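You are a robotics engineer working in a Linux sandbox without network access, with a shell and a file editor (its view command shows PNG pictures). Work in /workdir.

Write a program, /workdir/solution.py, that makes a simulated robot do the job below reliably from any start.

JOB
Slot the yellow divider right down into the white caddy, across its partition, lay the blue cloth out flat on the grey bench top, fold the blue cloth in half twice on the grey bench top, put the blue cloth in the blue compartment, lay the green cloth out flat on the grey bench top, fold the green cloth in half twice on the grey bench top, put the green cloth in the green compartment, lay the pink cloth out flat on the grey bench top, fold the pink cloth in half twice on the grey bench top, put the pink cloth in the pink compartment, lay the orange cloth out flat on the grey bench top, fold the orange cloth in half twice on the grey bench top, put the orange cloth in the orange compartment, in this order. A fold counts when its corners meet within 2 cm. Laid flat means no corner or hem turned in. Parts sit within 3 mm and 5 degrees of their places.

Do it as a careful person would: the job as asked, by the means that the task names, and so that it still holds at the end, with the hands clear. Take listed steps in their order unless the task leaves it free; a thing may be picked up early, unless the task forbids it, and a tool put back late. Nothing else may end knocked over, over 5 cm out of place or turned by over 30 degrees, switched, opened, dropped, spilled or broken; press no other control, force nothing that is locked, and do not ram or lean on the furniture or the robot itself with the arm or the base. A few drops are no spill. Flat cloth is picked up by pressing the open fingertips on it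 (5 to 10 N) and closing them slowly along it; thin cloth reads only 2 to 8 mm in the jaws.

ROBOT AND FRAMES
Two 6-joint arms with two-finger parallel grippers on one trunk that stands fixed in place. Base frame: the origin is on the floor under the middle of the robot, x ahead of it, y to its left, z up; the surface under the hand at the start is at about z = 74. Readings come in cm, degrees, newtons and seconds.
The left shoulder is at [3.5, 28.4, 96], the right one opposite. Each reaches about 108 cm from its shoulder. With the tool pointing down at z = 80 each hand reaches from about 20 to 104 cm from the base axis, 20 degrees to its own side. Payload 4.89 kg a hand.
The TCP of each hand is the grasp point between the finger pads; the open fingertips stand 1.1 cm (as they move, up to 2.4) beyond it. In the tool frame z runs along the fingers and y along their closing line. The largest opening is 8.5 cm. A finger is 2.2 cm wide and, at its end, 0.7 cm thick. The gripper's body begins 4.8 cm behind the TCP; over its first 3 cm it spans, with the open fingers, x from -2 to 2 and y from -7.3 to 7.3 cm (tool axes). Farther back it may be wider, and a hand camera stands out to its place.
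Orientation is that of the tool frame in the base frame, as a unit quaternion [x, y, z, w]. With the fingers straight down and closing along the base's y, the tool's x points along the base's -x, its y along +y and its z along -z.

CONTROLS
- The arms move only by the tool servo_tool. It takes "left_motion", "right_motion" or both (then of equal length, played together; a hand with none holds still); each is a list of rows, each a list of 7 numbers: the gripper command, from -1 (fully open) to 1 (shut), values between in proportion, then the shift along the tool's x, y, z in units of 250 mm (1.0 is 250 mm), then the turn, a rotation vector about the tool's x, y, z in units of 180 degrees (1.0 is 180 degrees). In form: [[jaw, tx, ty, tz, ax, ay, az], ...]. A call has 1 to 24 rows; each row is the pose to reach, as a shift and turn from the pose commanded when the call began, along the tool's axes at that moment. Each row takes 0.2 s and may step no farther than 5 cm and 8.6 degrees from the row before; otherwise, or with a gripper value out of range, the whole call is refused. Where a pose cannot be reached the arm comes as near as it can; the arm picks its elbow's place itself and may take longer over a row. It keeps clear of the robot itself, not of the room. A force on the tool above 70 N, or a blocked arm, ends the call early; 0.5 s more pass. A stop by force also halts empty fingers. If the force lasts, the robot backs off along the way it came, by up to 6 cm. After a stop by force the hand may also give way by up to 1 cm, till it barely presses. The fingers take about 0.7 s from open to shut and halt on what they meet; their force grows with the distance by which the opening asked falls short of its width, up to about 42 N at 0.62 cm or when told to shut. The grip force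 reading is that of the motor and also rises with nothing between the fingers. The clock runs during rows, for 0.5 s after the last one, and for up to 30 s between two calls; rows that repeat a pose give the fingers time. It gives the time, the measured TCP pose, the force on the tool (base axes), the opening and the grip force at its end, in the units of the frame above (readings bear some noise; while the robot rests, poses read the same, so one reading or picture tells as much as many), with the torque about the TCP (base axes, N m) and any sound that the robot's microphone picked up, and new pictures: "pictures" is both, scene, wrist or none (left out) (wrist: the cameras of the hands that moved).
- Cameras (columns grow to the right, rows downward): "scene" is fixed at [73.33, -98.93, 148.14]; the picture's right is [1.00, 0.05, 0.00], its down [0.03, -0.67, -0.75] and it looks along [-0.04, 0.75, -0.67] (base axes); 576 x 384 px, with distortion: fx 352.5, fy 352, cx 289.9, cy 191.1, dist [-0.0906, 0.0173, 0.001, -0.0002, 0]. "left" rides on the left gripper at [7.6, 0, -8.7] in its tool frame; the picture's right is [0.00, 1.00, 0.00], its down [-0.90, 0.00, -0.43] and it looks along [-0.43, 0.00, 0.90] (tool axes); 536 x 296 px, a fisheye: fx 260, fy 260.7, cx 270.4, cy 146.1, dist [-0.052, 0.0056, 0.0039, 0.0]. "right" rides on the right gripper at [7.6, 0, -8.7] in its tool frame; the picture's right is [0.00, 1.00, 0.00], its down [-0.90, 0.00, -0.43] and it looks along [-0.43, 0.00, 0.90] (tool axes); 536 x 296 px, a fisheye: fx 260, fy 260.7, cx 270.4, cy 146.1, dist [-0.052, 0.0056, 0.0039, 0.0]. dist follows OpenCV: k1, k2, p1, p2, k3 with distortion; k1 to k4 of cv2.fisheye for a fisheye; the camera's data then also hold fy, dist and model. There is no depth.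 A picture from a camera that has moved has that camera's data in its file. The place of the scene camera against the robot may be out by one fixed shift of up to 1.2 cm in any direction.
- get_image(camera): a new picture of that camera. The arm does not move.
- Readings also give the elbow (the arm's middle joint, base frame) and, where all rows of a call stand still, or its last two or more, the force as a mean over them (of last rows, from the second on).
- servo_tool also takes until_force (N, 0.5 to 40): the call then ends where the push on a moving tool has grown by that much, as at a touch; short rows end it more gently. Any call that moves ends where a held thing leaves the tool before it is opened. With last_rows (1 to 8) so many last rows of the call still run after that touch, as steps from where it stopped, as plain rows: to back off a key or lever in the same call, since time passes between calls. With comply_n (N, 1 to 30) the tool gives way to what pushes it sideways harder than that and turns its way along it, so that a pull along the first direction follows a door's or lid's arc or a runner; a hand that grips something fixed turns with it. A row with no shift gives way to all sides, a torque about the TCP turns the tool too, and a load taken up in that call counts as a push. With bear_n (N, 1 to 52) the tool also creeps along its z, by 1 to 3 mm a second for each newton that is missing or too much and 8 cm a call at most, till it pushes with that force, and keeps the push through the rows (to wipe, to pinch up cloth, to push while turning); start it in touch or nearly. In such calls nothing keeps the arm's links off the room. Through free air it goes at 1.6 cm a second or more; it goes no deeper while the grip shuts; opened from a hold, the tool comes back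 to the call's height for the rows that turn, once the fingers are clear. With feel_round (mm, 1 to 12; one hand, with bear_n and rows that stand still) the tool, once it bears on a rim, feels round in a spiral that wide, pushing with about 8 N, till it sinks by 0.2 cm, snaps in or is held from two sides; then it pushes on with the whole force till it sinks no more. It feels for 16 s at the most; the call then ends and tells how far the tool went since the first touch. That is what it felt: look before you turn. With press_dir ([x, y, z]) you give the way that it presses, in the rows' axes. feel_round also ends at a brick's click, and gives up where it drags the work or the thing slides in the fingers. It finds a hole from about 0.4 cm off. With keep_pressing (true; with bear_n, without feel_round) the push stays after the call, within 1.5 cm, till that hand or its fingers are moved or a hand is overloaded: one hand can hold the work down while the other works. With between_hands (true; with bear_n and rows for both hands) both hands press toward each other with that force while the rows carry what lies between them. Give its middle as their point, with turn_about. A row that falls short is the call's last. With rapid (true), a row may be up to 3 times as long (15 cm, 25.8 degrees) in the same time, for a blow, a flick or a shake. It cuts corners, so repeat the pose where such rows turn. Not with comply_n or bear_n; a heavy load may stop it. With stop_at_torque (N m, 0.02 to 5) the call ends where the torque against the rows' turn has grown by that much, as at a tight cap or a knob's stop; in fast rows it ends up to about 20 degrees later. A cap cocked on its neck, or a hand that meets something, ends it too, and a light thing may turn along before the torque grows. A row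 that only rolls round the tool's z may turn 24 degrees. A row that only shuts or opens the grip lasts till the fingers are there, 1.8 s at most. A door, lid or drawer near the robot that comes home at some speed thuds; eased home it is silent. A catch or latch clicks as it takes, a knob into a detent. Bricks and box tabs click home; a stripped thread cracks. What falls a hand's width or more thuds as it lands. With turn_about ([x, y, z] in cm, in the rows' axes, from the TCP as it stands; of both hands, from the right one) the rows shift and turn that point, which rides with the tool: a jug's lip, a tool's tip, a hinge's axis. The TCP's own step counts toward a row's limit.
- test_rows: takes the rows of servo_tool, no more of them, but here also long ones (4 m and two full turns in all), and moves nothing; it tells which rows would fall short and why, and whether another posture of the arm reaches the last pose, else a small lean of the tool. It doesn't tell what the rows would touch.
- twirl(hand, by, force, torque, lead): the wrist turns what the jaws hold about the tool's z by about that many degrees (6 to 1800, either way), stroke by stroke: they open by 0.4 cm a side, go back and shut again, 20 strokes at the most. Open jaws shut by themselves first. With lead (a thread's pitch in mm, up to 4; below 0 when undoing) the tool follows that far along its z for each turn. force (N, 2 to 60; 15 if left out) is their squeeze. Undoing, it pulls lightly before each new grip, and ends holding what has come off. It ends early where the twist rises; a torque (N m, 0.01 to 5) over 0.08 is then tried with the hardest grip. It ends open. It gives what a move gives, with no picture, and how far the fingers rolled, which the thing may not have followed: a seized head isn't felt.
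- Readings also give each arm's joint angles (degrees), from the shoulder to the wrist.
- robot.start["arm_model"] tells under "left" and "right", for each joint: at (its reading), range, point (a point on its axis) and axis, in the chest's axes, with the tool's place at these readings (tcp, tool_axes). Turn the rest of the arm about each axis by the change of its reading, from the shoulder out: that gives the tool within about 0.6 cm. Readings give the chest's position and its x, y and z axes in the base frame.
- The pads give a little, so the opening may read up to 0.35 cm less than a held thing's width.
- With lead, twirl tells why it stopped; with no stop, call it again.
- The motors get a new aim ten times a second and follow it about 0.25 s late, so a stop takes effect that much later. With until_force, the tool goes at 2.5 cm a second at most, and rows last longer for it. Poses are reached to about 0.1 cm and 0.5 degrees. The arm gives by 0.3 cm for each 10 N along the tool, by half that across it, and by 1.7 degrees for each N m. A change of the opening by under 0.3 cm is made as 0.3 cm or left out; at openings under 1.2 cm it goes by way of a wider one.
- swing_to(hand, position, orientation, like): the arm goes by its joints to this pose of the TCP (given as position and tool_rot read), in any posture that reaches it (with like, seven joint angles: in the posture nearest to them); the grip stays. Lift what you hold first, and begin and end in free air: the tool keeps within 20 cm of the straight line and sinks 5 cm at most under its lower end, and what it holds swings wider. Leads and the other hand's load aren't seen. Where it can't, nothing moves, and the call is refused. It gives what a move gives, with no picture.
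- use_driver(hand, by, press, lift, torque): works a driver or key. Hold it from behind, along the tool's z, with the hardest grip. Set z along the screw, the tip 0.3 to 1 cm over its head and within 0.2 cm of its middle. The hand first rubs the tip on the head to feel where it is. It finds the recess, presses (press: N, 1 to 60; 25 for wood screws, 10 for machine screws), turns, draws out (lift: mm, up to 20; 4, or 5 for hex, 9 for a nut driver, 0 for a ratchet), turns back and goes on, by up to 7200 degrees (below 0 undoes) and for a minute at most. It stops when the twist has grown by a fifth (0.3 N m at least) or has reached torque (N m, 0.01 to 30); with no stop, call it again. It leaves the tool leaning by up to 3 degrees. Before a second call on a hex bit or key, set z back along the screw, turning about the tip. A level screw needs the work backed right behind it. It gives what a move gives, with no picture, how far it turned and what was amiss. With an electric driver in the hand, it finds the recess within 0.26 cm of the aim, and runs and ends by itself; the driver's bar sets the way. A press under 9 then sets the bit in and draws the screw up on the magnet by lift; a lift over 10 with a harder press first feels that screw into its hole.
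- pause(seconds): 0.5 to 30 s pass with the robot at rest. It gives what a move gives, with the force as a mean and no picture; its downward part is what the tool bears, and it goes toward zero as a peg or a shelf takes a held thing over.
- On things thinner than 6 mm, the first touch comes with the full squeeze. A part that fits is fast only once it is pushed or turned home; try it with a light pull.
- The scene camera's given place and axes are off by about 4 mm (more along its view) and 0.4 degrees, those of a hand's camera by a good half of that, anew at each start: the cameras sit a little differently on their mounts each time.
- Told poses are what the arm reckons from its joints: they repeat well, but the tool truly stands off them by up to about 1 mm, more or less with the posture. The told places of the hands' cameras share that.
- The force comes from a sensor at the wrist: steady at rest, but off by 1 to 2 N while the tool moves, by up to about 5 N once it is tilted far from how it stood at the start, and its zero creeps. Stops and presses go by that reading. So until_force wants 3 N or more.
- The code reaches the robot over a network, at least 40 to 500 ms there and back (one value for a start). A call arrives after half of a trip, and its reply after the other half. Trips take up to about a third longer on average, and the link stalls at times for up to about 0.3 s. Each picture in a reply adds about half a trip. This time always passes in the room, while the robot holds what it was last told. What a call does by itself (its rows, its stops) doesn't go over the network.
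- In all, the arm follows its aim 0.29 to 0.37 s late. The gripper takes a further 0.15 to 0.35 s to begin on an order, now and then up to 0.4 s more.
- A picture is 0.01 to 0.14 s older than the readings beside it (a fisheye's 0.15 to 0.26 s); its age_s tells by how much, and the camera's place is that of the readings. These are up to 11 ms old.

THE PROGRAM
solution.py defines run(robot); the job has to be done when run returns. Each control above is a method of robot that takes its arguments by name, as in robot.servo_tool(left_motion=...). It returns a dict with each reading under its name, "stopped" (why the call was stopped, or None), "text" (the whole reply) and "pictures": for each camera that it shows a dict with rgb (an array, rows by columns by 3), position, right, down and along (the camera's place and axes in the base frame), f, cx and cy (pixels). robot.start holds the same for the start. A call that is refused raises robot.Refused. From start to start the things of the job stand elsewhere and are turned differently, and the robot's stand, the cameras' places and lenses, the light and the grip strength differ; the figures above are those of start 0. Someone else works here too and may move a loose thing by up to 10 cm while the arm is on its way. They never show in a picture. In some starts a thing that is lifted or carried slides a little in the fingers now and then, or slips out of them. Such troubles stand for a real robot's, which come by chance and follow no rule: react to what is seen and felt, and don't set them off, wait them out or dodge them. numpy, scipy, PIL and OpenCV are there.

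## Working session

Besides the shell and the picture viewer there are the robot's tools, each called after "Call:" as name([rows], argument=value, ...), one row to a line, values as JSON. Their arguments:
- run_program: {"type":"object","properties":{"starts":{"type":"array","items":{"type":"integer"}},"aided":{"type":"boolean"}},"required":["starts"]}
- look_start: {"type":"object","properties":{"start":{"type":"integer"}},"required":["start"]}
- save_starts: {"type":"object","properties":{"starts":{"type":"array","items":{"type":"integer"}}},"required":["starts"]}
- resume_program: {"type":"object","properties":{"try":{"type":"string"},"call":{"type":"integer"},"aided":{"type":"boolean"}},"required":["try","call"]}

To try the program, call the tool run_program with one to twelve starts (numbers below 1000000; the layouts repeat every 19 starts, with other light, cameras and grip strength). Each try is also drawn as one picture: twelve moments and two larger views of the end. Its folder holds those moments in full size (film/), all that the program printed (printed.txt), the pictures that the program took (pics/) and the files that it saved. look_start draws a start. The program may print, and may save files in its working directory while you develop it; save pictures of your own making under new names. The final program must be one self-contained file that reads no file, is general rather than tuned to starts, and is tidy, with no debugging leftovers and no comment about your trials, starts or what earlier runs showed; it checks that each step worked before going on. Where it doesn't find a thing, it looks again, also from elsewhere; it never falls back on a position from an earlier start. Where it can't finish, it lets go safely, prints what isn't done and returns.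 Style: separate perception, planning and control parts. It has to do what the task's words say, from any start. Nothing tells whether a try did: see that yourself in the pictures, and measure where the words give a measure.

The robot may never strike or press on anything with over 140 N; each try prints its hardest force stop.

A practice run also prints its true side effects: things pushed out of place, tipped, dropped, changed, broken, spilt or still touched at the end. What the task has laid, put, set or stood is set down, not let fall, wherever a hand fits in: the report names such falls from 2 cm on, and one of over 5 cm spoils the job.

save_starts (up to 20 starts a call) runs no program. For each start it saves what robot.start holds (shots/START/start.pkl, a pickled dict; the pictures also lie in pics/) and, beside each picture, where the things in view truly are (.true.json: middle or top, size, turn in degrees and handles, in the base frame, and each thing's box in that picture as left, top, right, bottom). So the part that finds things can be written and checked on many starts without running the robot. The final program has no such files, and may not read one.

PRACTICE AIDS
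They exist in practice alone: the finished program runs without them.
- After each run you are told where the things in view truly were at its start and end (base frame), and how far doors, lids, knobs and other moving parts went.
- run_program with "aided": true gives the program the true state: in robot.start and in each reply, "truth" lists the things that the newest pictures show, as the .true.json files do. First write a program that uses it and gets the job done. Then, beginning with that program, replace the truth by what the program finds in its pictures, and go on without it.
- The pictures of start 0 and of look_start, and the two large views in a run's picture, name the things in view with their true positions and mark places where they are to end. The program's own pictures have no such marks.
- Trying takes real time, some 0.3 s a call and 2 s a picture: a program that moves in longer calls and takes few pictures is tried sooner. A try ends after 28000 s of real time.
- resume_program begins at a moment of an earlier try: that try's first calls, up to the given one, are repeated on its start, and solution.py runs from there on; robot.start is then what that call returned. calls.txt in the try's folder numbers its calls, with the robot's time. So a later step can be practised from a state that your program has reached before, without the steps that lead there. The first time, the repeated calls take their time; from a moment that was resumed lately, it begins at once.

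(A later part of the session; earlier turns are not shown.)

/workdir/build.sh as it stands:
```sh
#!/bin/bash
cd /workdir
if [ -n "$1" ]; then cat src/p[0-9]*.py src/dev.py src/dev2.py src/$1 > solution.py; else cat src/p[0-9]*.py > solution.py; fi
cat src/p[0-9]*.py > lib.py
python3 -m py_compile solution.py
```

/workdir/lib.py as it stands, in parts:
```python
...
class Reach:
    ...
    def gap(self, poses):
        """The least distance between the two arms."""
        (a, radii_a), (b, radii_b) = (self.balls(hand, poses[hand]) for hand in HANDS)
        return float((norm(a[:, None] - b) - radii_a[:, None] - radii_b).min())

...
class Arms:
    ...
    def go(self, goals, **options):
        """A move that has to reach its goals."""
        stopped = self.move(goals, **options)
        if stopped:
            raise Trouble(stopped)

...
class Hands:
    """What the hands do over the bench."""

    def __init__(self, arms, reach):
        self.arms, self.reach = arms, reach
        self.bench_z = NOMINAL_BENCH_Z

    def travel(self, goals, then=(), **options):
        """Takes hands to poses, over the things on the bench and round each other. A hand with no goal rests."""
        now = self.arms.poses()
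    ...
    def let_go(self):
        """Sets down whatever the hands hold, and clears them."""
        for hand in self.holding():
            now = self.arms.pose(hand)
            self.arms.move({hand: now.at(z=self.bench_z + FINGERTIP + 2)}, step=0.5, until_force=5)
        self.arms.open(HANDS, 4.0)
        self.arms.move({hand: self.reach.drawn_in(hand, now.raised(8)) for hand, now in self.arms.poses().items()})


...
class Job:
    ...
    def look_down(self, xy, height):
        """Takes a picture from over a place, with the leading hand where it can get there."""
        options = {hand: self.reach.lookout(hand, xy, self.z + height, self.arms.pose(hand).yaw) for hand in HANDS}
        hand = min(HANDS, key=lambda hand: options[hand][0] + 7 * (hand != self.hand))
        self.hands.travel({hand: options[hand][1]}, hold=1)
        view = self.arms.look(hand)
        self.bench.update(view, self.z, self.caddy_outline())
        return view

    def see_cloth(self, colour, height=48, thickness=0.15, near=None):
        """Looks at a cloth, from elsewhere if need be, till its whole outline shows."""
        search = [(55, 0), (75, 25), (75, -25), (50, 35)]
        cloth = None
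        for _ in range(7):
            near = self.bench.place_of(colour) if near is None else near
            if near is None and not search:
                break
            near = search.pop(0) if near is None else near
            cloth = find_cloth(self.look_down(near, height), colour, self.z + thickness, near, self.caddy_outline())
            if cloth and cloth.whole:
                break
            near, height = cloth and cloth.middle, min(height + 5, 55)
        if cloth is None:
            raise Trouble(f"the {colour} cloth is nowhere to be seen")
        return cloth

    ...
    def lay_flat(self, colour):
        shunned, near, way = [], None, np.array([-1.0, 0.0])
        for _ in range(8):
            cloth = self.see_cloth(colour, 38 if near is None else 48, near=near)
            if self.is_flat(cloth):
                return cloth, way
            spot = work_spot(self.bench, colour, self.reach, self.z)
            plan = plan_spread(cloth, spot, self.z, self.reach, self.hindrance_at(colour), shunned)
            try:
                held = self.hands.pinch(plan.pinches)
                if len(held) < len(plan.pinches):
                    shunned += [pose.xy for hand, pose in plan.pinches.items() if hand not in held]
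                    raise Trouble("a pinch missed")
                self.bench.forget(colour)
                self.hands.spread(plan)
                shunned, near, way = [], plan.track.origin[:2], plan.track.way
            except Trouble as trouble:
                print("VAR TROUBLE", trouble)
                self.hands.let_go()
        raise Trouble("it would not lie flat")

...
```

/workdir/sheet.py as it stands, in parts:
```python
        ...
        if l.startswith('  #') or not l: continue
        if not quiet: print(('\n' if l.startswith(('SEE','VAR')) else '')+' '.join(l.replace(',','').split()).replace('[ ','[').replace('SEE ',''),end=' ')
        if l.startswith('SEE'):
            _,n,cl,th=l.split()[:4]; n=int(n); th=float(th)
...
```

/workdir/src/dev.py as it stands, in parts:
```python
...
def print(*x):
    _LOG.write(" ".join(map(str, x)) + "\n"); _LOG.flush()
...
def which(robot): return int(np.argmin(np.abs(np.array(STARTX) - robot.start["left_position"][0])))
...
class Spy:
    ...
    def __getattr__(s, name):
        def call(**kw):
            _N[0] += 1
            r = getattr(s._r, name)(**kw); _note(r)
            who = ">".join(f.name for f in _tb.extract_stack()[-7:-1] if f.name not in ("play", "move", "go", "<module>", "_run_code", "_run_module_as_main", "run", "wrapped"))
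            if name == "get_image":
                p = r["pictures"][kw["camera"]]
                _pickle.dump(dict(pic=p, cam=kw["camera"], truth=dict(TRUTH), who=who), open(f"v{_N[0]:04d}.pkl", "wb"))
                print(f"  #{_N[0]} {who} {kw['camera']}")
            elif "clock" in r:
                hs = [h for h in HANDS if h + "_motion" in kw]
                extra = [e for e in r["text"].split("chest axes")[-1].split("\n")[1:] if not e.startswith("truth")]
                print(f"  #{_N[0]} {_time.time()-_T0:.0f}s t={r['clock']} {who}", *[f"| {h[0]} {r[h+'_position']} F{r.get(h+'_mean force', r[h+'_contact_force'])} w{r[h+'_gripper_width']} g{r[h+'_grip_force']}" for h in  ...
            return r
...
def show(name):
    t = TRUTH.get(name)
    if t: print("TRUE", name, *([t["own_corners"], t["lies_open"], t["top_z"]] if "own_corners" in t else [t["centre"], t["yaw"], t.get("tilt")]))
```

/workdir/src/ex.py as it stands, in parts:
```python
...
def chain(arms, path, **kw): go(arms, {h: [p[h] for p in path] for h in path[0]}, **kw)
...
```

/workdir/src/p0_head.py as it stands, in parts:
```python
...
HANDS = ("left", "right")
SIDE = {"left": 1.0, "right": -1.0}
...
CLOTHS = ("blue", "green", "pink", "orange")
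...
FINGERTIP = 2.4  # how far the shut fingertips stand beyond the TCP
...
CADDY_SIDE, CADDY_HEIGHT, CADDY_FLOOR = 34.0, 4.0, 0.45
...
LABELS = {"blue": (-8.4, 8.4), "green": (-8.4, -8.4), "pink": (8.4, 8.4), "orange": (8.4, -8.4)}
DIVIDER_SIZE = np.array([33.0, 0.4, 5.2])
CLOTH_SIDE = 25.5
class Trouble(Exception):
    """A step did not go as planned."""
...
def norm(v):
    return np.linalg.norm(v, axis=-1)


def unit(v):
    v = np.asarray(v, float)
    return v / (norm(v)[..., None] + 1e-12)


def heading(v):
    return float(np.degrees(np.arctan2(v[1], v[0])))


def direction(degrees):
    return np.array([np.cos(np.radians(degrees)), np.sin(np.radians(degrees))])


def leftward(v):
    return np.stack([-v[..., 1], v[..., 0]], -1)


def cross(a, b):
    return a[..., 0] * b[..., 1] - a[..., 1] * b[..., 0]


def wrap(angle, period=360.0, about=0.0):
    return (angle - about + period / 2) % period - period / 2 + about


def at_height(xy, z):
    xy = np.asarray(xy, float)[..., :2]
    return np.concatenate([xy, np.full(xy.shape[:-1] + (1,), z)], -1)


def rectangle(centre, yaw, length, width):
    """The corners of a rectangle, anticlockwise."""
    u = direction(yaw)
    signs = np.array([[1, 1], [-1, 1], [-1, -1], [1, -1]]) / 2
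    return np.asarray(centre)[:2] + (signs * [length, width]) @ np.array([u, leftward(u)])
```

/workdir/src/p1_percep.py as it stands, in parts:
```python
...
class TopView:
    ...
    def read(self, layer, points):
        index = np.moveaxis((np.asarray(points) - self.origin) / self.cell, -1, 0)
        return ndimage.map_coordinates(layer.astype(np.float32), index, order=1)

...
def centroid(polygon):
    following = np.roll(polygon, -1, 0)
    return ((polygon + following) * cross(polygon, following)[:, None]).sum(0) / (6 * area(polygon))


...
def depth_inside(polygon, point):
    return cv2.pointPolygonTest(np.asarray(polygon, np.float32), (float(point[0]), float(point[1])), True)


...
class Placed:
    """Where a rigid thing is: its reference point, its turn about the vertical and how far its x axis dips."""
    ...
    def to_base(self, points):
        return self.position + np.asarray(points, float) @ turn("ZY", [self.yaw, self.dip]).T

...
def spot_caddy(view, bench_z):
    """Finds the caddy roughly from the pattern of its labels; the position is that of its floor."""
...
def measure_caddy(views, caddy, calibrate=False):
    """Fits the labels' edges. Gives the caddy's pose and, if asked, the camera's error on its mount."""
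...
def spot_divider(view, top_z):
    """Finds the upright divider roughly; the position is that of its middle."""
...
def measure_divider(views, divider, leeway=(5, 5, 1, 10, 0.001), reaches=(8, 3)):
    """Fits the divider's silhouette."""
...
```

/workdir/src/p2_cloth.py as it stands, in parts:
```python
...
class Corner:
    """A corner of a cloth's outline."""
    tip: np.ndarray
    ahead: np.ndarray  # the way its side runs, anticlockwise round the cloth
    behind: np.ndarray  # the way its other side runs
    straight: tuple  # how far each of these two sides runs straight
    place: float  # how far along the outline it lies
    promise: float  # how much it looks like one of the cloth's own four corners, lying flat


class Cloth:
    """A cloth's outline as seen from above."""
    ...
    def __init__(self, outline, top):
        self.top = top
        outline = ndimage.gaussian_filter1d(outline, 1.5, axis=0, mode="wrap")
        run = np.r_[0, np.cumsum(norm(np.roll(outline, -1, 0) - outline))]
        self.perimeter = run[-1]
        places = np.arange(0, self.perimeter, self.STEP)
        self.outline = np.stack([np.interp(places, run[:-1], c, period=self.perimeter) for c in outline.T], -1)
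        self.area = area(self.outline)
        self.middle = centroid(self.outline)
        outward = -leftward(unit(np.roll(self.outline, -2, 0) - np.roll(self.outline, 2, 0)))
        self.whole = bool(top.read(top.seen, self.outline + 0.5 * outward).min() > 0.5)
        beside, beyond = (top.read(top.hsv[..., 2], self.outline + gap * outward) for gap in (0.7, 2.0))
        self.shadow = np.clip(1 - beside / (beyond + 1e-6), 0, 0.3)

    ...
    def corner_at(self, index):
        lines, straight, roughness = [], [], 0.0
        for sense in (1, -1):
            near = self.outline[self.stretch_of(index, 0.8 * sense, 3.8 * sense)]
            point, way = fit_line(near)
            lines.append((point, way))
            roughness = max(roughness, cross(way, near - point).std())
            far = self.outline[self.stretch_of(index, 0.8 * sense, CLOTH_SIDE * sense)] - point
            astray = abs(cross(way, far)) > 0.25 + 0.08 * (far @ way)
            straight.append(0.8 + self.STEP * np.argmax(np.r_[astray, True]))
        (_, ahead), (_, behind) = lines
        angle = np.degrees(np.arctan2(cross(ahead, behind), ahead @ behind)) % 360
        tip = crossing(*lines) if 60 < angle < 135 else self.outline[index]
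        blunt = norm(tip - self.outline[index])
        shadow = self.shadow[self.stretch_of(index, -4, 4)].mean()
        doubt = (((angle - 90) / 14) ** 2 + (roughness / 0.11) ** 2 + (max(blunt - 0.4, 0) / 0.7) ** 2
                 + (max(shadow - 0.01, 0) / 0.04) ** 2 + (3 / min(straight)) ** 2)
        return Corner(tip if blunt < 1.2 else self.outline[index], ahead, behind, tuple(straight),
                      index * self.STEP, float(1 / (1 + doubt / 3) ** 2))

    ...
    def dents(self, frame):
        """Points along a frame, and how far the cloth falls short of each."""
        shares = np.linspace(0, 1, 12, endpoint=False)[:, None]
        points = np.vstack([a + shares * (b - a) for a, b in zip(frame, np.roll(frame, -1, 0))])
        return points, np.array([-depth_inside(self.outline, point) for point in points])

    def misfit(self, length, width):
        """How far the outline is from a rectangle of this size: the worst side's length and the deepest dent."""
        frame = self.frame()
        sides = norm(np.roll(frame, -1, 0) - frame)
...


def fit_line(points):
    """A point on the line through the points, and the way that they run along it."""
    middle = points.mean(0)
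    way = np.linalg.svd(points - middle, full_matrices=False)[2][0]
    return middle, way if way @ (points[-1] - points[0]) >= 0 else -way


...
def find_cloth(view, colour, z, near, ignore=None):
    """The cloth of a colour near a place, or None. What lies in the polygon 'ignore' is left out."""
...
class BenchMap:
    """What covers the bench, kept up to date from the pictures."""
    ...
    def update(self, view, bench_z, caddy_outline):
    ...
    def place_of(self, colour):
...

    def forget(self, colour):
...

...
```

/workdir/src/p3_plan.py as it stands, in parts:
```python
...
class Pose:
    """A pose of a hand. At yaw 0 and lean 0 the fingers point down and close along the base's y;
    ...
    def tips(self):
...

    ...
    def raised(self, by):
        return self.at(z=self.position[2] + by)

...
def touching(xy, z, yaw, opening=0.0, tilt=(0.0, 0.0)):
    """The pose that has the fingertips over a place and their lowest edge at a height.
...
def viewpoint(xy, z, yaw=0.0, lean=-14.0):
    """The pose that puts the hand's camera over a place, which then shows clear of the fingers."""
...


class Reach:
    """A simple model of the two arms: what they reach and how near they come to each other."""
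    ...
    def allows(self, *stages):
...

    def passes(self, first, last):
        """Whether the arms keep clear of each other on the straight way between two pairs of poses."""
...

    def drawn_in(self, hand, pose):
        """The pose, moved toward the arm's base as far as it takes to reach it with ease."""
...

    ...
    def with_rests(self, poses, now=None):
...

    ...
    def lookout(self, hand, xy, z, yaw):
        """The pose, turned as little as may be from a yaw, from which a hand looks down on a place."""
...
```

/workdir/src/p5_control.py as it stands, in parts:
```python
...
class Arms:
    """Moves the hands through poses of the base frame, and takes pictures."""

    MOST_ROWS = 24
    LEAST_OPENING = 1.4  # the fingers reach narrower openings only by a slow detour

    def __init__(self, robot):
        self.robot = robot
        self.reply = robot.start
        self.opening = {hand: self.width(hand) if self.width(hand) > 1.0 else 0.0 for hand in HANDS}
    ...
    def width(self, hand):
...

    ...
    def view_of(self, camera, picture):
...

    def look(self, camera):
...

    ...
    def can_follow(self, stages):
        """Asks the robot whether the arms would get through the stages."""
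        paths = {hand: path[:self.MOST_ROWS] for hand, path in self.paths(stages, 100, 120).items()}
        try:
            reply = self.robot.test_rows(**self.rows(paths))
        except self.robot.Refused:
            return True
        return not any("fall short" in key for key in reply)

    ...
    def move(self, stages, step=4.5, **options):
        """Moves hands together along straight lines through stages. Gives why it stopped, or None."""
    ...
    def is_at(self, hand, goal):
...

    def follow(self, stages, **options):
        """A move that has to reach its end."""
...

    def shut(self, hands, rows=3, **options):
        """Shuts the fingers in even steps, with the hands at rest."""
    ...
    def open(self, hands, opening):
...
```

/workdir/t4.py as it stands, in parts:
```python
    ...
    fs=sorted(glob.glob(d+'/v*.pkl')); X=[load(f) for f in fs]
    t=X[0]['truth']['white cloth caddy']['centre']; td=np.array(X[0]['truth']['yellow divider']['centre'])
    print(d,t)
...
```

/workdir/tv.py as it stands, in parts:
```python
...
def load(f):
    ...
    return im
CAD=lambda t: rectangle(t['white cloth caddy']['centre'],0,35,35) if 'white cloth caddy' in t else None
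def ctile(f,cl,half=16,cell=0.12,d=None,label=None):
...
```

```bash
cd /workdir && sed -n 19p runs/005_start0/log.txt | cut -c1-300
sed -i 's/return not any("fall short" in key for key in reply)/return not any(f"{hand} hand would fall short" in reply for hand in HANDS)/' src/p5_control.py
cat > src/p4_clothplan.py <<'EOF'
# ---- handling the divider --------------------------------------------------------------

DIVIDER_GRIP = np.array([-1.9, 0.0, 2.3])  # beside the middle, so that the fingers clear the partition


def divider_grip(divider, opening=0.0):
    return Pose(divider.to_base(DIVIDER_GRIP), divider.yaw, -divider.dip, opening)


def slotting(caddy):
    """The hand's poses that work the divider in: one end first, weaving so that it finds slots and notches."""
    slot = Placed(caddy.position, wrap(caddy.yaw, 180))
    home = DIVIDER_SIZE[2] / 2
    rim, notch = home + CADDY_HEIGHT - CADDY_FLOOR, home + (CADDY_HEIGHT - CADDY_FLOOR) / 2

    def weave(first, last, swing, count):
        return [point + (-1) ** k * np.array([*swing, 0, 0]) for k, point in enumerate(np.linspace(first, last, count))]

    points = [(-0.35, 0, rim + 1.6, 3), *weave((-0.35, 0, rim + 0.95, 3), (-0.35, 0, rim - 0.45, 3), (0, 0.25), 12),
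              (0.25, 0, rim - 0.5, 3), *weave((0.25, 0, rim - 0.5, 2), (0.1, 0, rim - 0.6, 0), (0, 0.2), 6),
              *weave((0, 0, notch + 0.15, 0), (0, 0, notch - 0.3, 0), (0.3, 0), 5), (0, 0, notch - 0.6, 0),
              (0, 0, home - 0.4, 0)]
    return [divider_grip(Placed(slot.to_base(point[:3]), slot.yaw, point[3])) for point in points]


# ---- handling cloth --------------------------------------------------------------------

P = dict(lay="E2", w2=5.3, inset2=1.9, splay2=0, press2=7, tilt2=0)
IN_JAWS = 1.7  # how much of a pinched cloth is drawn up between the fingers
HEM = 2.3  # how far from its edge a cloth is pinched


@dataclass(frozen=True)
class Track:
    """A straight way over a surface for one hand, or for two side by side."""
    origin: np.ndarray
    way: np.ndarray
    yaws: dict
    sense: float = 0.0  # 1 where the left hand keeps to the left of the way, -1 where the right one does
    span: float = 0.0
    splay: float = 0.0  # how far two hands lean away from each other

    def at(self, along, height, tilt=0.0, opening=0.0, wider=0.0):
        """The hands' poses at a point of the track; with a positive tilt the wrists go ahead."""
        poses = {}
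        for hand, yaw in self.yaws.items():
            outward = self.sense * SIDE[hand] * leftward(self.way)
            xy = self.origin[:2] + along * self.way + outward * (self.span + wider) / 2
            poses[hand] = touching(xy, self.origin[2] + height, yaw, opening, tilt * self.way + self.splay * outward)
        return poses

    def moved(self, middle, by, ahead):
        """The track turned by an angle, with its origin so far ahead of a place."""
        way = direction(heading(self.way) + by)
        return replace(self, origin=middle + ahead * at_height(way, 0), way=way,
                       yaws={hand: yaw + by for hand, yaw in self.yaws.items()})


@dataclass(frozen=True)
class Laying:
    """How a cloth is taken up, hung from the hands and laid down along a track, up to the track's origin."""
    grips: dict
    track: Track
    free: float  # how far the cloth hangs below the fingertips
    drag: float = 4.0  # how far its end is drawn over the surface
    tilt: float = 0.0
    height: float = 0.3

    def hanging(self, wider=0.0):
        return self.track.at(-self.free - self.drag - 2, self.free + 2.5, wider=wider)

    def ascent(self, reach):
        lifts = ({hand: pose.raised(by) for hand, pose in self.grips.items()} for by in (12.5, 7))
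        return [next((lift for lift in lifts if reach.allows(lift)), self.grips), self.hanging()]

    def descent(self):
        at, free = self.track.at, self.free
        return [at(-free - self.drag, free), at(-free - self.drag + 2, free - 1.5), at(-free, free - 3),
                at(-1.5, 3, self.tilt), at(0, self.height, self.tilt)]

    def retreat(self, opening):
        return self.track.at(0.3 + self.tilt / 12, self.height + 3.6 - self.tilt / 16, self.tilt, opening)

    def landmarks(self, reach):
        return [self.grips, *self.ascent(reach), self.descent()[-1], self.retreat(2.4)]

    def suits(self, reach):
        stages = [reach.with_rests(stage) for stage in self.landmarks(reach)]
        return reach.allows(*stages) and reach.passes(*stages[1:3])


def in_order(options):
    return [plan for _, plan in sorted(options, key=lambda option: option[0])]


def work_spot(bench, colour, reach):
    """The place with the most room for the flat cloth where both hands can work on it."""
    steps = np.arange(-20, 20.1, bench.CELL)
    margin = np.maximum(abs(steps)[:, None], abs(steps)) - CLOTH_SIDE / 2
    crowding = cv2.filter2D(bench.hindrance(colour), -1, np.float32(np.exp(-np.maximum(margin - 1, 0) / 2)))
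    cost = crowding * bench.CELL ** 2 + 0.04 * norm(bench.xy - [55, 0]) ** 2
    for index in np.argsort(cost, axis=None)[:4000:5]:
        spot = at_height(bench.xy.reshape(-1, 2)[index], reach.bench_z)
        track = Track(spot, direction(0), {"left": -90, "right": 90}, 1, 20)
        if reach.allows(track.at(CLOTH_SIDE / 2 + 6, CLOTH_SIDE)):
            return spot
    raise Trouble("there is no room on the bench")


def bite(corner, forward):
    """Where to pinch beside a corner so as to hold one of its sides level, and the way that side runs."""
    side = corner.ahead if forward else corner.behind
    inward = leftward(side) if forward else -leftward(side)
    other = corner.behind if forward else corner.ahead
    along, across = (2.5, 1.7) if P["lay"] == "H" else (2.8, HEM)
    narrowing = np.clip(across * (other @ side) / max(other @ inward, 0.3), -0.5, 2.0)
    return corner.tip + (along + narrowing) * side + across * inward, side, inward


def two_hand_spreads(first, second, spot, reach):
    """The ways to spread a cloth by the hem between two corners, the easiest first."""
    bites = bite(first, True), bite(second, False)
    options = []
    H = P["lay"] == "H"
    for sense, flips, lean, tilt in itertools.product((1, -1), ((0, 0), (0, 1), (1, 0)), (0, 10, 18), (0,) if H else (40, 25)):
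        held = dict(zip(HANDS, bites[::-sense if H else sense]))
        chord = held["right"][0] - held["left"][0]
        swing, span = wrap(heading(chord) + 90), np.clip(norm(chord), 14, 19)
        yaws = {hand: -SIDE[hand] * 180 * flip if H else SIDE[hand] * (180 * flip - 90) for hand, flip in zip(HANDS, flips)}
        free = CLOTH_SIDE - HEM - IN_JAWS
        track = Track(spot, np.array([sense, 0.0]), yaws, sense, span, 0 if H else 2 * (19 - span)
                      ).moved(spot, 0, CLOTH_SIDE / 2 - 1.7 if H else free - CLOTH_SIDE / 2)
        grips = {}
        for hand, (place, side, _) in held.items():
            yaw = yaws[hand] + swing + wrap(heading(side) - heading(SIDE[hand] * chord))
            grips[hand] = touching(place, spot[2], yaw, 3.6, -lean * direction(yaw) * (direction(yaw) @ side))
        if abs(swing) < 125 and reach.allows(grips):
            cost = abs(swing) + 60 * sum(flips) + 2 * lean + 15 * sense - 3 * tilt - 8 * min(reach.gap(grips), 5)
            options.append((cost, Laying(grips, track, free + 2 * H, tilt=tilt, height=1.5 if H else 0.3)))
    return in_order(options)


def one_hand_spreads(corner, spot, reach, crowding):
    """The ways to hang a cloth from one corner and lay it down again, the easiest first."""
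    half = CLOTH_SIDE / np.sqrt(2)
    free = 2 * half - HEM - IN_JAWS - 1
    options = []
    H = P["lay"] == "H"
    for hand, forward, lean, facing in itertools.product(HANDS, (True, False), (0, 15, -15), (1, -1)):
        place, side, inward = bite(corner, forward)
        yaw = wrap(heading(facing * (inward if H else side)), about=reach.bearing(hand, place))
        grips = {hand: touching(place, spot[2], yaw, 3.6, lean * direction(yaw))}
        if not reach.allows(grips, {hand: grips[hand].raised(7)}):
            continue
        for bearing, shift in itertools.product((-115, -90, -65, 65, 90, 115), (-5, 0, 5, 10)):
            middle = spot + [0, shift, 0]
            by = wrap(yaw + bearing - heading(-inward if H else inward), about=reach.bearing(hand, middle)) - yaw
            track = Track(middle, -inward if H else inward, {hand: yaw}).moved(middle, by, free - half)
            cost = (crowding(rectangle(middle, bearing, 2 * half + 12, 20)) + abs(by) / 15 + abs(shift) + abs(lean)
                    + abs(abs(bearing) - 90) / 6 - min(corner.straight[forward], 8))
            options.append((cost, Laying(grips, track, free, tilt=0 if H else 30, height=1.5 if H else 0.3)))
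    return in_order(options)


def pair_promise(cloth, first, second):
    """How likely two corners, anticlockwise in this order, are the two ends of a hem that isn't turned in."""
    chord = second.tip - first.tip
    run = (second.place - first.place) % cloth.perimeter
    bends = [abs(wrap(heading(way) - heading(chord))) for way in (first.ahead, -second.behind)]
    doubt = ((max(norm(chord) - CLOTH_SIDE - 0.5, 0) / 1.5) ** 2 + (max(run - CLOTH_SIDE - 1, 0) / 7) ** 2
             + (max(CLOTH_SIDE - 3 - run, 0) / 3.5) ** 2 + (max(max(bends) - 45, 0) / 30) ** 2)
    if cloth.opened > 0.72:
        doubt += min(max(CLOTH_SIDE - 1 - np.ptp(cross(unit(chord), cloth.outline)), 0), 3) * 2
    return np.sqrt(first.promise * second.promise) * (np.exp(-doubt / 2) + 0.02) * (13 < norm(chord) < 33)


def spreads(cloth, spot, reach, crowding, shunned, lifted):
    """The ways to open a cloth out, the most promising first. They keep off places where a pinch has failed."""
    hull = cv2.convexHull(np.float32(cloth.outline))[:, 0]
    corners = []
    for corner in cloth.corners():
        promise = corner.promise + (0.15 if lifted else 0.02) * corner.pointed * (depth_inside(hull, corner.tip) < 1)
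        promise *= 0.3 ** sum(norm(corner.tip - place) < 5 for place in shunned)
        corners.append(replace(corner, promise=promise / (1 + crowding(rectangle(corner.tip, 0, 5, 5)) / 4)))
    choices = [(-pair_promise(cloth, *pair), pair) for pair in itertools.permutations(corners, 2)]
    choices += [(-corner.promise * (0.03 if lifted else 0.2) * min(norm(corner.tip - cloth.middle) / 14, 1.2),
                 (corner,)) for corner in corners]
    for chosen in in_order(choice for choice in choices if choice[0] < 0):
        plans = two_hand_spreads(*chosen, spot, reach) if len(chosen) == 2 else one_hand_spreads(
            *chosen, spot, reach, crowding)
        yield from itertools.islice((plan for plan in plans if plan.suits(reach)), 4)


def stroke(place, outward, reach, now):
    """The track on which one hand strokes outward over a place at a cloth's edge, or None."""
    options = []
    for hand, quarter in itertools.product(HANDS, (90, -90)):
        yaw = wrap(heading(outward) + quarter, about=reach.bearing(hand, place))
        track = Track(at_height(place, reach.bench_z), outward, {hand: yaw})
        if reach.allows(track.at(-8, 5), track.at(6, 5)):
            options.append((abs(yaw - now[hand].yaw) / 2 + norm(place - now[hand].xy), track))
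    return next(iter(in_order(options)), None)


def midlines(frame, z, inset):
    """The tracks that put both hands on a midline of a frame, with their cameras outward."""
    middles = (frame + np.roll(frame, -1, 0)) / 2 - frame.mean(0)
    for to_left, sense in itertools.product(middles, (1, -1)):
        swing = wrap(heading(to_left) - 90)
        if abs(swing) < 100:
            yield Track(at_height(frame.mean(0), z), -sense * leftward(unit(to_left)),
                        {hand: swing - 90 * SIDE[hand] for hand in HANDS}, sense, 2 * (norm(to_left) - inset)), swing


def first_folds(cloth, spot, toward):
    """The ways to lift the flat cloth by its midline and lay it down doubled, turned to suit the second fold."""
    free = CLOTH_SIDE / 2 - IN_JAWS
    options = []
    for (line, swing), across, tilt in itertools.product(midlines(cloth.frame(), spot[2], 1.9),
                                                         (-75, -60, -45, 45, 60, 75), (35, 20)):
        track = line.moved(spot, across - swing, free + 0.7 - CLOTH_SIDE / 4)
        cost = abs(swing) + abs(across - swing) / 4 + abs(abs(across) - 65) - 2 * tilt - 15 * (line.way @ toward)
        options.append((cost, Laying(line.at(0, 0, 0, 3.4), track, free, 4.2, tilt, 1.6)))
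    return in_order(options)


def second_folds(cloth, spot):
    """The ways to lift the doubled cloth by its short midline and lay it down doubled again."""
    free = CLOTH_SIDE / 2 - 2.6
    options = []
    for (line, swing), splay in itertools.product(midlines(cloth.frame(), spot[2], P["inset2"]), (6, 9, 12, 16, 20)):
        if line.span < CLOTH_SIDE / 2 and splay >= P["splay2"]:
            line = replace(line, splay=splay)
            track = line.moved(spot, -swing, free + 0.7 - CLOTH_SIDE / 4)
            cost = 5 * splay + abs(swing) + 5 * line.sense * np.sign(spot[0] - 48)
            options.append((cost, Laying(line.at(0, 0.3, 0, P["w2"]), track, free, 6, P["tilt2"], 0.9)))
    return in_order(options)


def clamping(track):
    """The stages in which a hand takes a folded cloth by its crease, one finger sliding under it."""
    return [track.at(along, height, 30, opening) for along, height, opening in (
        (3, 0.4, 4), (2, 0.4, 4), (0.7, 0.4, 4), (0.3, 0.3, 3), (0, 0.2, 2), (0, 0.4, 1.4), *[(0, 0.8, 0)] * 3)]


def stowings(fold, goal, reach):
    """The ways to take a folded cloth from where a fold left it, and lay it down about a goal."""
    options = []
    for hand, quarter, side in itertools.product(HANDS, (90, -90), (0, 90, 180, 270)):
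        yaw = wrap(heading(fold.track.way) + quarter, about=reach.bearing(hand, fold.track.origin))
        crease = Track(fold.track.origin, fold.track.way, {hand: yaw})
        by = wrap(goal.yaw + side + quarter, about=reach.bearing(hand, goal.position)) - yaw
        plan = Laying(clamping(crease)[0], crease.moved(goal.position, by, fold.free - 6), fold.free, 4.5, 0, 1.2)
        options.append((abs(by) + abs(yaw) / 4 + norm(goal.position - reach.base[hand]), (plan, crease)))
    return in_order(options)


EOF
cat > src/p6_hands.py <<'EOF'
class Hands:
    """What the hands do over the bench."""

    def __init__(self, arms, reach):
        self.arms, self.reach = arms, reach

    def route(self, stages):
        """The way for both hands to the first of some stages, and on through the others."""
        now = self.arms.poses()
        return self.reach.route(now, stages[0]) + [self.reach.with_rests(stage, now) for stage in stages[1:]]

    def travel(self, *stages):
        """Takes hands through stages; a hand that has no part in them rests."""
        route = self.route(stages)
        moving = [hand for hand in HANDS if hand in stages[0] or not all(self.arms.is_at(hand, stage[hand])
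                                                                         for stage in route)]
        self.arms.follow([{hand: stage[hand] for hand in moving} for stage in route])

    def can_do(self, laying):
        return laying.suits(self.reach) and self.arms.can_follow(self.route(laying.landmarks(self.reach)))

    def lifts(self, hands, *heights):
        return [{hand: now.raised(height) for hand, now in self.arms.poses(hands).items()} for height in heights]

    def holding(self):
        return [hand for hand in HANDS if self.arms.opening[hand] == 0 and self.arms.width(hand) > 0.02]

    def check_hold(self, hands):
        if len(self.holding()) < len(hands):
            raise Trouble("the fingers hold nothing")

    def pinch(self, poses, press=7.0):
        """Presses the open fingertips on cloth, shuts them along it and lifts a little."""
        self.travel(*({hand: pose.raised(height) for hand, pose in poses.items()} for height in (0.9, 0.4, 0.18)))
        self.arms.shut(poses, rows=int(1.4 * max(pose.opening for pose in poses.values()) + 0.6), bear_n=press)
        self.arms.move(self.lifts(poses, 0.25, 0.3, 0.35, 0.5, 3))

    def lay(self, plan, opening=2.4):
        """Lays the hanging cloth down and lets go of it."""
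        self.check_hold(plan.grips)
        self.arms.follow(plan.descent(), step=2.7)
        self.arms.open(plan.grips, opening)
        self.arms.follow([plan.retreat(opening)], step=2)

    def fold(self, plan, press=7):
        self.pinch(plan.grips, press)
        self.check_hold(plan.grips)
        self.arms.follow(plan.ascent(self.reach), step=2.7)
        self.lay(plan)

    def spread(self, plan):
        """Lifts a pinched cloth till it hangs free, and lays it down along the plan's track."""
        self.check_hold(plan.grips)
        self.arms.follow(plan.ascent(self.reach), step=4)
        if len(plan.grips) == 2:
            plan = self.stretch(plan)
        if P["lay"] == "H":
            at = plan.track.at
            self.arms.follow(plan.descent() + [at(0, 0.8, wider=-0.8), at(0, 0.2, wider=-1.5)], step=2.7)
            self.arms.follow([at(0, 0.2, 0, w, 0.9 * w - 1.5) for w in np.linspace(1.4, 6, 7)], bear_n=4)
        else:
            self.lay(plan, 1.5)
            self.stroke(plan.track.moved(plan.track.origin, 0, IN_JAWS), HEM, P["lay"])

    def stretch(self, plan):
        """Draws the hands apart till the cloth between them is just taut. Gives the plan for that span."""
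        plan = replace(plan, track=replace(plan.track, span=CLOTH_SIDE * 1.3, splay=0))
        self.arms.move([plan.hanging()], step=0.2, until_force=3)
        left, right = self.arms.poses().values()
        span = norm(left.tips - right.tips) - 0.4
        return replace(plan, track=replace(plan.track, span=span, splay=max(2 * (17 - span), 0)))

    def stroke(self, track, depth, mode="E3"):
        """Turns a hem or corner out that lies folded back from the track's origin."""
        start = -depth - 3.2
        self.travel(track.at(start, 1.2, 0, 1.5))
        if mode == "E3" and depth < 3.5:
            self.arms.follow([track.at(start, 0.2, -3.5, 1.5)], step=0.6)
            self.arms.follow([track.at(start + 0.6 * (w - 1.5), 0.2, -3.5, w) for w in (1.5, *np.linspace(1.5, 8.5, 10), 8.5)], bear_n=5)
        else:
            self.arms.follow([track.at(along, height, 0, 1.5) for along, height in
                              ((start, 0.3), (-1.5, 0.3), (depth + 1.5, 2.8))], step=1.2)

    def stow(self, plan, crease):
        """Clamps a folded cloth by its crease, carries it and lays it down."""
        stages = clamping(crease)
        self.travel(*stages)
        self.check_hold(plan.grips)
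        high = plan.free + CADDY_HEIGHT + 4
        over = {hand: pose.at(z=crease.origin[2] + high + FINGERTIP) for hand, pose in plan.hanging().items()}
        self.arms.follow([crease.at(-4, plan.free), crease.at(-4, high), over, plan.hanging()], step=2.7)
        self.lay(plan)

    def slot(self, hand, poses):
        """Works the held divider down through the poses till it stops, and lets go."""
        self.arms.move([{hand: pose} for pose in poses], step=0.3, until_force=18)
        self.arms.open([hand], 3.0)

    def let_go(self):
        """Sets down whatever the hands hold, and clears them."""
        holding = self.holding()
        if holding:
            low = self.reach.bench_z + FINGERTIP + 1.5
            self.arms.move([{hand: now.at(z=min(low, now.position[2])) for hand, now in self.arms.poses(holding).items()}],
                           step=0.5, until_force=5)
        self.arms.open(HANDS, 4.0)
        self.arms.move([{hand: self.reach.drawn_in(hand, now.raised(8)) for hand, now in self.arms.poses().items()}])


EOF
python3 - <<'EOF'
s=open('/workdir/src/p2_cloth.py').read()
s=s.replace('''lying flat

''','''lying flat
    pointed: float  # 1 for a right or sharp angle, less for a blunt one

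''',1)
s=s.replace("index * self.STEP, float(1 / (1 + doubt / 3) ** 2))","index * self.STEP, float(1 / (1 + doubt / 3) ** 2), float(np.clip((145 - angle) / 45, 0, 1)))")
s=s.replace('''        self.middle = centroid(self.outline)
''','''        self.opened = self.area / CLOTH_SIDE ** 2
        self.middle = centroid(self.outline)
''')
s=s.replace('''

def fit_line''','''
    def tucks(self):
        """Where a hem or a corner may be turned in: groups of (place on the outline, way outward, depth)."""
        frame = self.frame()
        groups = []
        for k in range(4):
            a, b, c, d = np.roll(frame, -k, 0)
            way, outward = unit(b - a), -leftward(unit(b - a))
            short = CLOTH_SIDE - 0.3 - (norm(c - b) + norm(d - a)) / 2
            aims = [(a + 3.2 * way, outward, short), (b - 3.2 * way, outward, short), ((a + b) / 2, outward, 0)]
            groups.append([self.tuck(*aim) for aim in aims])
        groups.append([self.tuck(corner, unit(corner - frame.mean(0)), 0) for corner in frame])
        return [[tuck for tuck in group if 1.0 < tuck[2] < 8] for group in groups]

    def tuck(self, point, outward, short):
        dent = next((by for by in np.arange(0, 12, 0.2) if depth_inside(self.outline, point - by * outward) > 0), 12)
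        return point - dent * outward, outward, dent + np.clip(short, 0, 3) * (short > 1.0)


def fit_line''')
open('/workdir/src/p2_cloth.py','w').write(s)
EOF
cat > src/p7_job.py <<'EOF'
# ======================================================================================
# The job
# ======================================================================================

class Job:
    def __init__(self, robot):
        self.arms = Arms(robot)
        self.reach = Reach(robot.start)
        self.hands = Hands(self.arms, self.reach)
        self.bench = BenchMap()
        self.first_views = [self.arms.view_of(*item) for item in robot.start["pictures"].items()]
        self.caddy = None
        self.hand = "right"

    @property
    def z(self):
        return self.reach.bench_z

    # ---- looking ----

    def caddy_outline(self):
        return rectangle(self.caddy.position, self.caddy.yaw, CADDY_SIDE + 2, CADDY_SIDE + 2)

    def look_from(self, hand, pose):
        pose = self.reach.drawn_in(hand, pose)
        self.hands.travel({hand: pose}, {hand: pose})
        return self.arms.look(hand)

    def look_down(self, xy, height):
        """Takes a picture from over a place, with the leading hand where it can get there."""
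        options = {hand: self.reach.lookout(hand, xy, self.z + height, self.arms.pose(hand).yaw) for hand in HANDS}
        hand = min(HANDS, key=lambda hand: options[hand][0] + 7 * (hand != self.hand))
        view = self.look_from(hand, options[hand][1])
        if self.caddy:
            self.bench.update(view, self.z, self.caddy_outline())
        return view

    def search(self, name, spot, first_views):
        """Gives what 'spot' finds in the first picture that shows it, looking over the whole bench if need be."""
        further = (self.look_down(xy, 50) for xy in ((60, -40), (75, -15), (45, -15), (45, 25), (75, 25)))
        for view in itertools.chain(first_views, further):
            found = spot(view)
            if found:
                return found, view
        raise Trouble(f"the {name} is nowhere to be seen")

    def see_caddy(self):
        caddy, view = self.search("caddy", lambda view: spot_caddy(view, self.z),
                                  [self.look_down(self.caddy.position[:2], 42)])
        self.caddy, _ = measure_caddy([view], caddy)
        return view

    def survey(self):
        """Finds the caddy, and from it the bench's height and the true place of the leading hand's camera."""
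        self.caddy, _ = self.search("caddy", lambda view: spot_caddy(view, self.z), self.first_views)
        self.hand = min(HANDS, key=lambda hand: norm(self.caddy.position - self.reach.base[hand]))
        views, side = [self.see_caddy()], SIDE[self.hand]
        for inward, height, yaw, lean in ((8, 32, 90, -22), (0, 20, 0, -18), (-4, 30, -90, -22), (34, 30, -90, 8)):
            place = self.caddy.position[:2] - [0, side * inward]
            views.append(self.look_from(self.hand, viewpoint(place, self.z + height, -side * yaw, lean)))
        self.caddy, self.arms.mount_error[self.hand] = measure_caddy(views, self.caddy, calibrate=True)
        self.reach.bench_z = self.caddy.position[2] - CADDY_FLOOR
        return views

    def see_cloth(self, colour, height=48, thickness=0.15, near=None):
        """Looks at a cloth, from elsewhere if need be, till its whole outline shows."""
        search = [(55, 0), (75, 25), (75, -25), (50, 35)]
        cloth = None
        for _ in range(7):
            near = self.bench.place_of(colour) if near is None else near
            if near is None and not search:
                break
            near = search.pop(0) if near is None else near
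            cloth = find_cloth(self.look_down(near, height), colour, self.z + thickness, near, self.caddy_outline())
            if cloth and cloth.whole:
                break
            near, height = cloth and cloth.middle, min(height + 5, 55)
        if cloth is None:
            raise Trouble(f"the {colour} cloth is nowhere to be seen")
        return cloth

    # ---- the divider ----

    def slot_divider(self, views):
        hand = self.hand
        divider, _ = self.search("divider", lambda view: spot_divider(view, self.z + 5.8), views)
        divider = measure_divider(views, replace(divider, yaw=wrap(divider.yaw, 180)))
        print("VAR DIV", divider, self.caddy, self.arms.mount_error)
        grip = divider_grip(divider, 3.0)
        view = self.look_from(hand, grip.raised(4))
        print("VAR DIV", measure_divider([view], divider, (0.001, 1, 0.001, 3, 0.001), (14, 4)))
        self.arms.follow([{hand: grip}], step=0.5, until_force=8)
        self.arms.shut([hand])
        poses = slotting(self.caddy)
        self.arms.follow(self.hands.lifts([hand], 2, 5) + [{hand: poses[0]}] * 2, step=2)
        self.hands.check_hold([hand])
        self.arms.look("scene")
        print("VAR CAD", measure_caddy([self.arms.look(hand)], self.caddy)[0]); show("yellow divider")
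        self.hands.slot(hand, poses)
        print("VAR SLOT", self.arms.pose(hand).position - poses[-1].position)
        self.see_caddy(); show("yellow divider"); show("white cloth caddy")

    # ---- the cloths ----

    def crowding(self, colour):
        hindrance = self.bench.hindrance(colour)

        def total(polygon):
            points = np.round((polygon - self.bench.xy[0, 0]) / self.bench.CELL).astype(np.int32)[:, ::-1]
            return (cv2.fillPoly(np.zeros_like(hindrance), [points.copy()], 1) * hindrance).sum() * self.bench.CELL ** 2
        return total

    def choose(self, plans):
        """The first of some plans that the arms can carry out."""
        for plan in itertools.islice(plans, 60):
            if self.hands.can_do(plan):
                return plan
        raise Trouble("the arms cannot get at the cloth")

    def is_flat(self, cloth):
        side, dent = cloth.misfit(CLOTH_SIDE, CLOTH_SIDE)
        return side < 1.0 and dent < 0.9

    def lay_flat(self, colour):
        shunned, near, way, stroked = [], None, np.array([-1.0, 0.0]), []
        for _ in range(10):
            cloth = self.see_cloth(colour, 38 if near is None else 48, near=near)
            if self.is_flat(cloth):
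                return cloth, way
            try:
                groups = [[tuck for tuck in group if not any(tuck[1] @ done > 0.9 for done in stroked)]
                          for group in cloth.tucks()] if cloth.opened > 0.75 else []
                if any(groups):
                    group = max(filter(None, groups), key=lambda group: group[0][1] @ way)
                    for place, outward, depth in group:
                        print("STROKE", place.round(), round(heading(outward)), round(depth, 1))
                        stroked.append(outward)
                        track = stroke(place, outward, self.reach, self.arms.poses())
                        if track:
                            self.hands.stroke(track, depth, P["repair"])
                    continue
                spot = work_spot(self.bench, colour, self.reach); vary()
                plan = self.choose(spreads(cloth, spot, self.reach, self.crowding(colour), shunned, near is not None))
                self.hands.pinch(plan.grips)
                shunned += [pose.xy for hand, pose in plan.grips.items() if hand not in self.hands.holding()]
                self.hands.spread(plan)
                self.bench.forget(colour)
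                shunned, stroked, near, way = [], [], spot[:2], plan.track.way
            except Trouble as trouble:
                print("VAR TROUBLE", trouble)
                self.hands.let_go()
        raise Trouble("it would not lie flat")

    def put_away(self, colour):
        cloth, way = self.lay_flat(colour)
        spot = work_spot(self.bench, colour, self.reach)
        self.hands.fold(self.choose(first_folds(cloth, spot, way)))
        cloth = self.see_cloth(colour, 42, 0.4, spot[:2])
        fold = self.choose(second_folds(cloth, spot))
        self.hands.fold(fold, P["press2"])
        self.see_cloth(colour, 30, 0.7, spot[:2])
        goal = Placed(self.caddy.to_base([*LABELS[colour], 0]), self.caddy.yaw)
        self.hands.stow(*next(item for item in stowings(fold, goal, self.reach) if self.hands.can_do(item[0])))
        self.bench.forget(colour)
        self.look_down(goal.position[:2], 30)

EOF
cat > src/dev2.py <<'EOF'

def dist(name):
    t = TRUTH.get(name + " cloth")
    if not t: return "?"
    c = np.array(t["own_corners"]); return f"{[round(float(norm(c[i, :2] - c[j, :2])), 1) for i, j in ((0, 1), (1, 2), (2, 3), (3, 0), (0, 2), (1, 3))]} {(c[:, 2] - 74).round(1)} {t['lies_open']} top{round(t['top_z'] - 74, 1)}".replace(",", "")
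_see = Job.see_cloth
def see_cloth(self, colour, height=48, thickness=0.15, near=None):
    c = _see(self, colour, height, thickness, near); fr = c.frame()
    if thickness < 0.3 and c.opened < 0.7: print("SEE", _N[0], colour, thickness, "|", f"t{self.arms.reply['clock']:.0f}", round(c.opened, 2)); return c
    print("SEE", _N[0], colour, thickness, "|", f"t{self.arms.reply['clock']:.0f}", norm(np.roll(fr, -1, 0) - fr).round(1), abs(c.dents(fr)[1]).max().round(1), "| T", dist(colour)); return c
Job.see_cloth = see_cloth
_choose = Job.choose
def choose(self, plans):
    n = _N[0]; t = _time.process_time(); p = _choose(self, plans)
    print("PLAN", n, repr([(h[0], *[round(float(x), 1) for x in (*q.tips[:2], q.yaw, q.lean)]) for h, q in p.grips.items()]), "|", len(p.grips), P["lay"] if p.free > 15 else [P[k] for k in P if k[-1] == "2"] if p.free < 10.5 else "", f"way{heading(p.track.way):.0f} tilt{p.tilt} splay{p.track.splay:.0f} tests{_N[0] - n} {_time.process_time() - t:.1f}s"); return p
Job.choose = choose
_pinch = Hands.pinch
def pinch(self, poses, *a, **k):
    r = _pinch(self, poses, *a, **k); print("W", [self.arms.width(h) for h in poses]); return r
Hands.pinch = pinch
_stretch = Hands.stretch
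def stretch(self, *a):
    r = _stretch(self, *a); print("SPAN", round(r.track.span, 1)); return r
Hands.stretch = stretch
def vary(): pass
EOF
python3 - <<'EOF'
s=open('/workdir/src/dev.py').read()
s=s.replace('''            elif "clock" in r:''','''            elif name == "test_rows": print(f"  #{_N[0]} test", len(kw.get("left_motion", [])), r["text"][:300].replace("\\n", " | "))
            elif "clock" in r:''')
open('/workdir/src/dev.py','w').write(s)
s=open('/workdir/sheet.py').read()
s=s.replace("        if not quiet: print(('\\n' if","        if l.startswith('PLAN'): l='>'+l.split('|')[1]\n        if not quiet: print(('\\n' if")
open('/workdir/sheet.py','w').write(s)
EOF
cat > src/e11.py <<'EOF'
RNG = [None]
def vary():
    r = RNG[0]
    P.update(repair=["E2", "E3"][r.integers(2)])
def run(robot):
    robot = Spy(robot); job = Job(robot); s = which(robot); RNG[0] = r = np.random.default_rng(int(robot.start["pictures"]["scene"]["rgb"].sum()))
    k = r.integers(6); P.update(lay=["E2", "E3", "H"][k % 3], splay2=[0, 16][k // 3])
    try:
        job.slot_divider(job.survey())
        job.look_down((60, 0), 50)
        for colour in ("blue",):
            job.put_away(colour); print("SEE", _N[0], colour, 1.0, "| DONE | T", dist(colour))
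    except Exception: print("VAR", _tb.format_exc()); return
EOF
./build.sh e11.py && cat > t3.py <<'EOF'
from tv import *
import time,lib
for d in sorted(glob.glob('runs/006_start*')):
    s=int(d.split('start')[1]); reach=Reach(pickle.load(open(f'shots/{s}/start.pkl','rb')))
    fs=sorted(glob.glob(d+'/v*.pkl')); b=BenchMap()
    for f in fs[-6:]:
        x=load(f); b.update(x['view'],74,CAD(x['truth']))
    for k,cl in enumerate(CLOTHS):
        x=load(fs[-4+k]); c=find_cloth(x['view'],cl,74.15,b.place_of(cl),CAD(x['truth']))
        t=time.time(); spot=work_spot(b,cl,reach); j=Job.__new__(Job); j.bench=b; out=[]
        for m in ('E2','H'):
            P['lay']=m
            p=next(spreads(c,spot,reach,j.crowding(cl),[],False),None); out.append(p and (len(p.grips),round(heading(p.track.way)),p.tilt))
        class F:
            def __init__(s,fr): s.frame=lambda: fr
        f1=next((p for p in first_folds(F(rectangle(spot,3,25.3,25.3)),spot,np.array([-1,0])) if p.suits(reach)),None)
        f2=f1 and next((p for p in second_folds(F(rectangle(spot,heading(f1.track.way),12.6,25.3)),spot) if p.suits(reach)),None)
        cad=Placed(at_height(x['truth']['white cloth caddy']['centre'],74.45),0.)
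        st=f2 and next((p for p,_ in stowings(f2,Placed(cad.to_base([*LABELS[cl],0]),0),reach) if p.suits(reach)),None)
        print(s,cl,spot[:2],out,f1 and (round(heading(f1.track.way)),f1.tilt),f2 and (round(heading(f2.track.way)),f2.track.splay),st and (round(heading(st.track.way)),[round(v) for v in st.track.yaws.values()]),round(time.time()-t,1))
        b.forget(cl)
EOF
python3 t3.py
```

```text
     corner along/side/z [-1.6  0.1 74.1]
13 blue [63.   3.5] [(2, 180, 40), (1, -90, 0)] (-120, 35) (180, 6) (180, [90]) 0.1
13 green [62.5  4.5] [(1, -90, 30), (1, 90, 0)] (120, 35) (-180, 6) (-180, [-90]) 0.2
13 pink [63.  4.] [(1, -90, 30), (1, 90, 0)] (120, 35) (-180, 6) (-180, [-90]) 0.2
13 orange [63.5  3.5] [(2, 180, 40), (1, 90, 0)] (120, 35) (-180, 6) (-180, [-90]) 0.2
17 blue [51.   1.5] [(2, 180, 40), (2, 180, 0)] (-120, 35) (180, 6) (180, [90]) 0.1
17 green [51.5  6.5] [(2, 180, 40), (1, 90, 0)] (-120, 35) (180, 6) (180, [-90]) 0.1
17 pink [53.  7.] [(2, 0, 40), (2, 180, 0)] (-120, 35) (180, 6) (180, [-90]) 0.1
17 orange [55.  0.] [(2, 0, 40), (2, 0, 0)] (-120, 35) (180, 6) (180, [-90]) 0.1
18 blue [64.5 -1. ] [(2, 180, 40), (1, -65, 0)] (-120, 35) (180, 6) (180, [-90]) 0.1
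18 green [65.  0.] [(2, 0, 25), (1, -90, 0)] (-120, 35) (180, 6) (180, [-90]) 0.1
18 pink [64.5  1. ] [(1, -90, 30), (1, -90, 0)] (-120, 35) (180, 6) (180, [-90]) 0.2
18 orange [64.5  1. ] [(1, 90, 30), (1, 90, 0)] (-120, 35) (180, 6) (180, [-90]) 0.1
3 blue [45.  2.] [(2, 180, 25), (2, 180, 0)] (-120, 35) (0, 6) (0, [90]) 0.1
3 green [45.5  9.5] [(2, 0, 40), (2, 180, 0)] (-120, 35) (0, 6) (0, [-90]) 0.1
3 pink [49.5 11. ] [(2, 0, 40), (2, 180, 0)] (-120, 35) (180, 6) (180, [-90]) 0.1
3 orange [55.   1.5] [(2, 0, 40), (2, 0, 0)] (-120, 35) (180, 6) (-180, [-90]) 0.1
4 blue [52.5  7. ] [(2, 180, 40), (2, 180, 0)] (-120, 35) (180, 6) (-180, [-90]) 0.1
4 green [52.5 10. ] [(2, 180, 40), (1, 90, 0)] (-120, 35) (180, 6) (-180, [-90]) 0.1
4 pink [52.5 10. ] [(2, 0, 40), (2, 180, 0)] (-120, 35) (180, 6) (180, [-90]) 0.1
4 orange [55.  1.] [(2, 0, 40), (2, 0, 0)] (-120, 35) (180, 6) (180, [-90]) 0.1
6 blue [59.5 10. ] [(2, 180, 40), (1, -65, 0)] (120, 35) (-180, 6) (-180, [-90]) 0.1
6 green [60.5  9.5] [(1, 90, 30), (1, -90, 0)] (120, 35) (-180, 6) (-180, [90]) 0.1
6 pink [59.5 11. ] [(1, -90, 30), (1, 90, 0)] (120, 35) (-180, 6) (180, [-90]) 0.1
6 orange [60.5  8. ] [(2, 180, 40), (1, 90, 0)] (120, 35) (-180, 6) (-180, [-90]) 0.2
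```

```bash
cd /workdir && sed -i 's/k = r.integers(6);/k = {5: 0, 6: 1, 9: 2, 8: 3, 7: 4, 3: 5}[s];/' src/e11.py && ./build.sh e11.py
```

```text
(no output)
```

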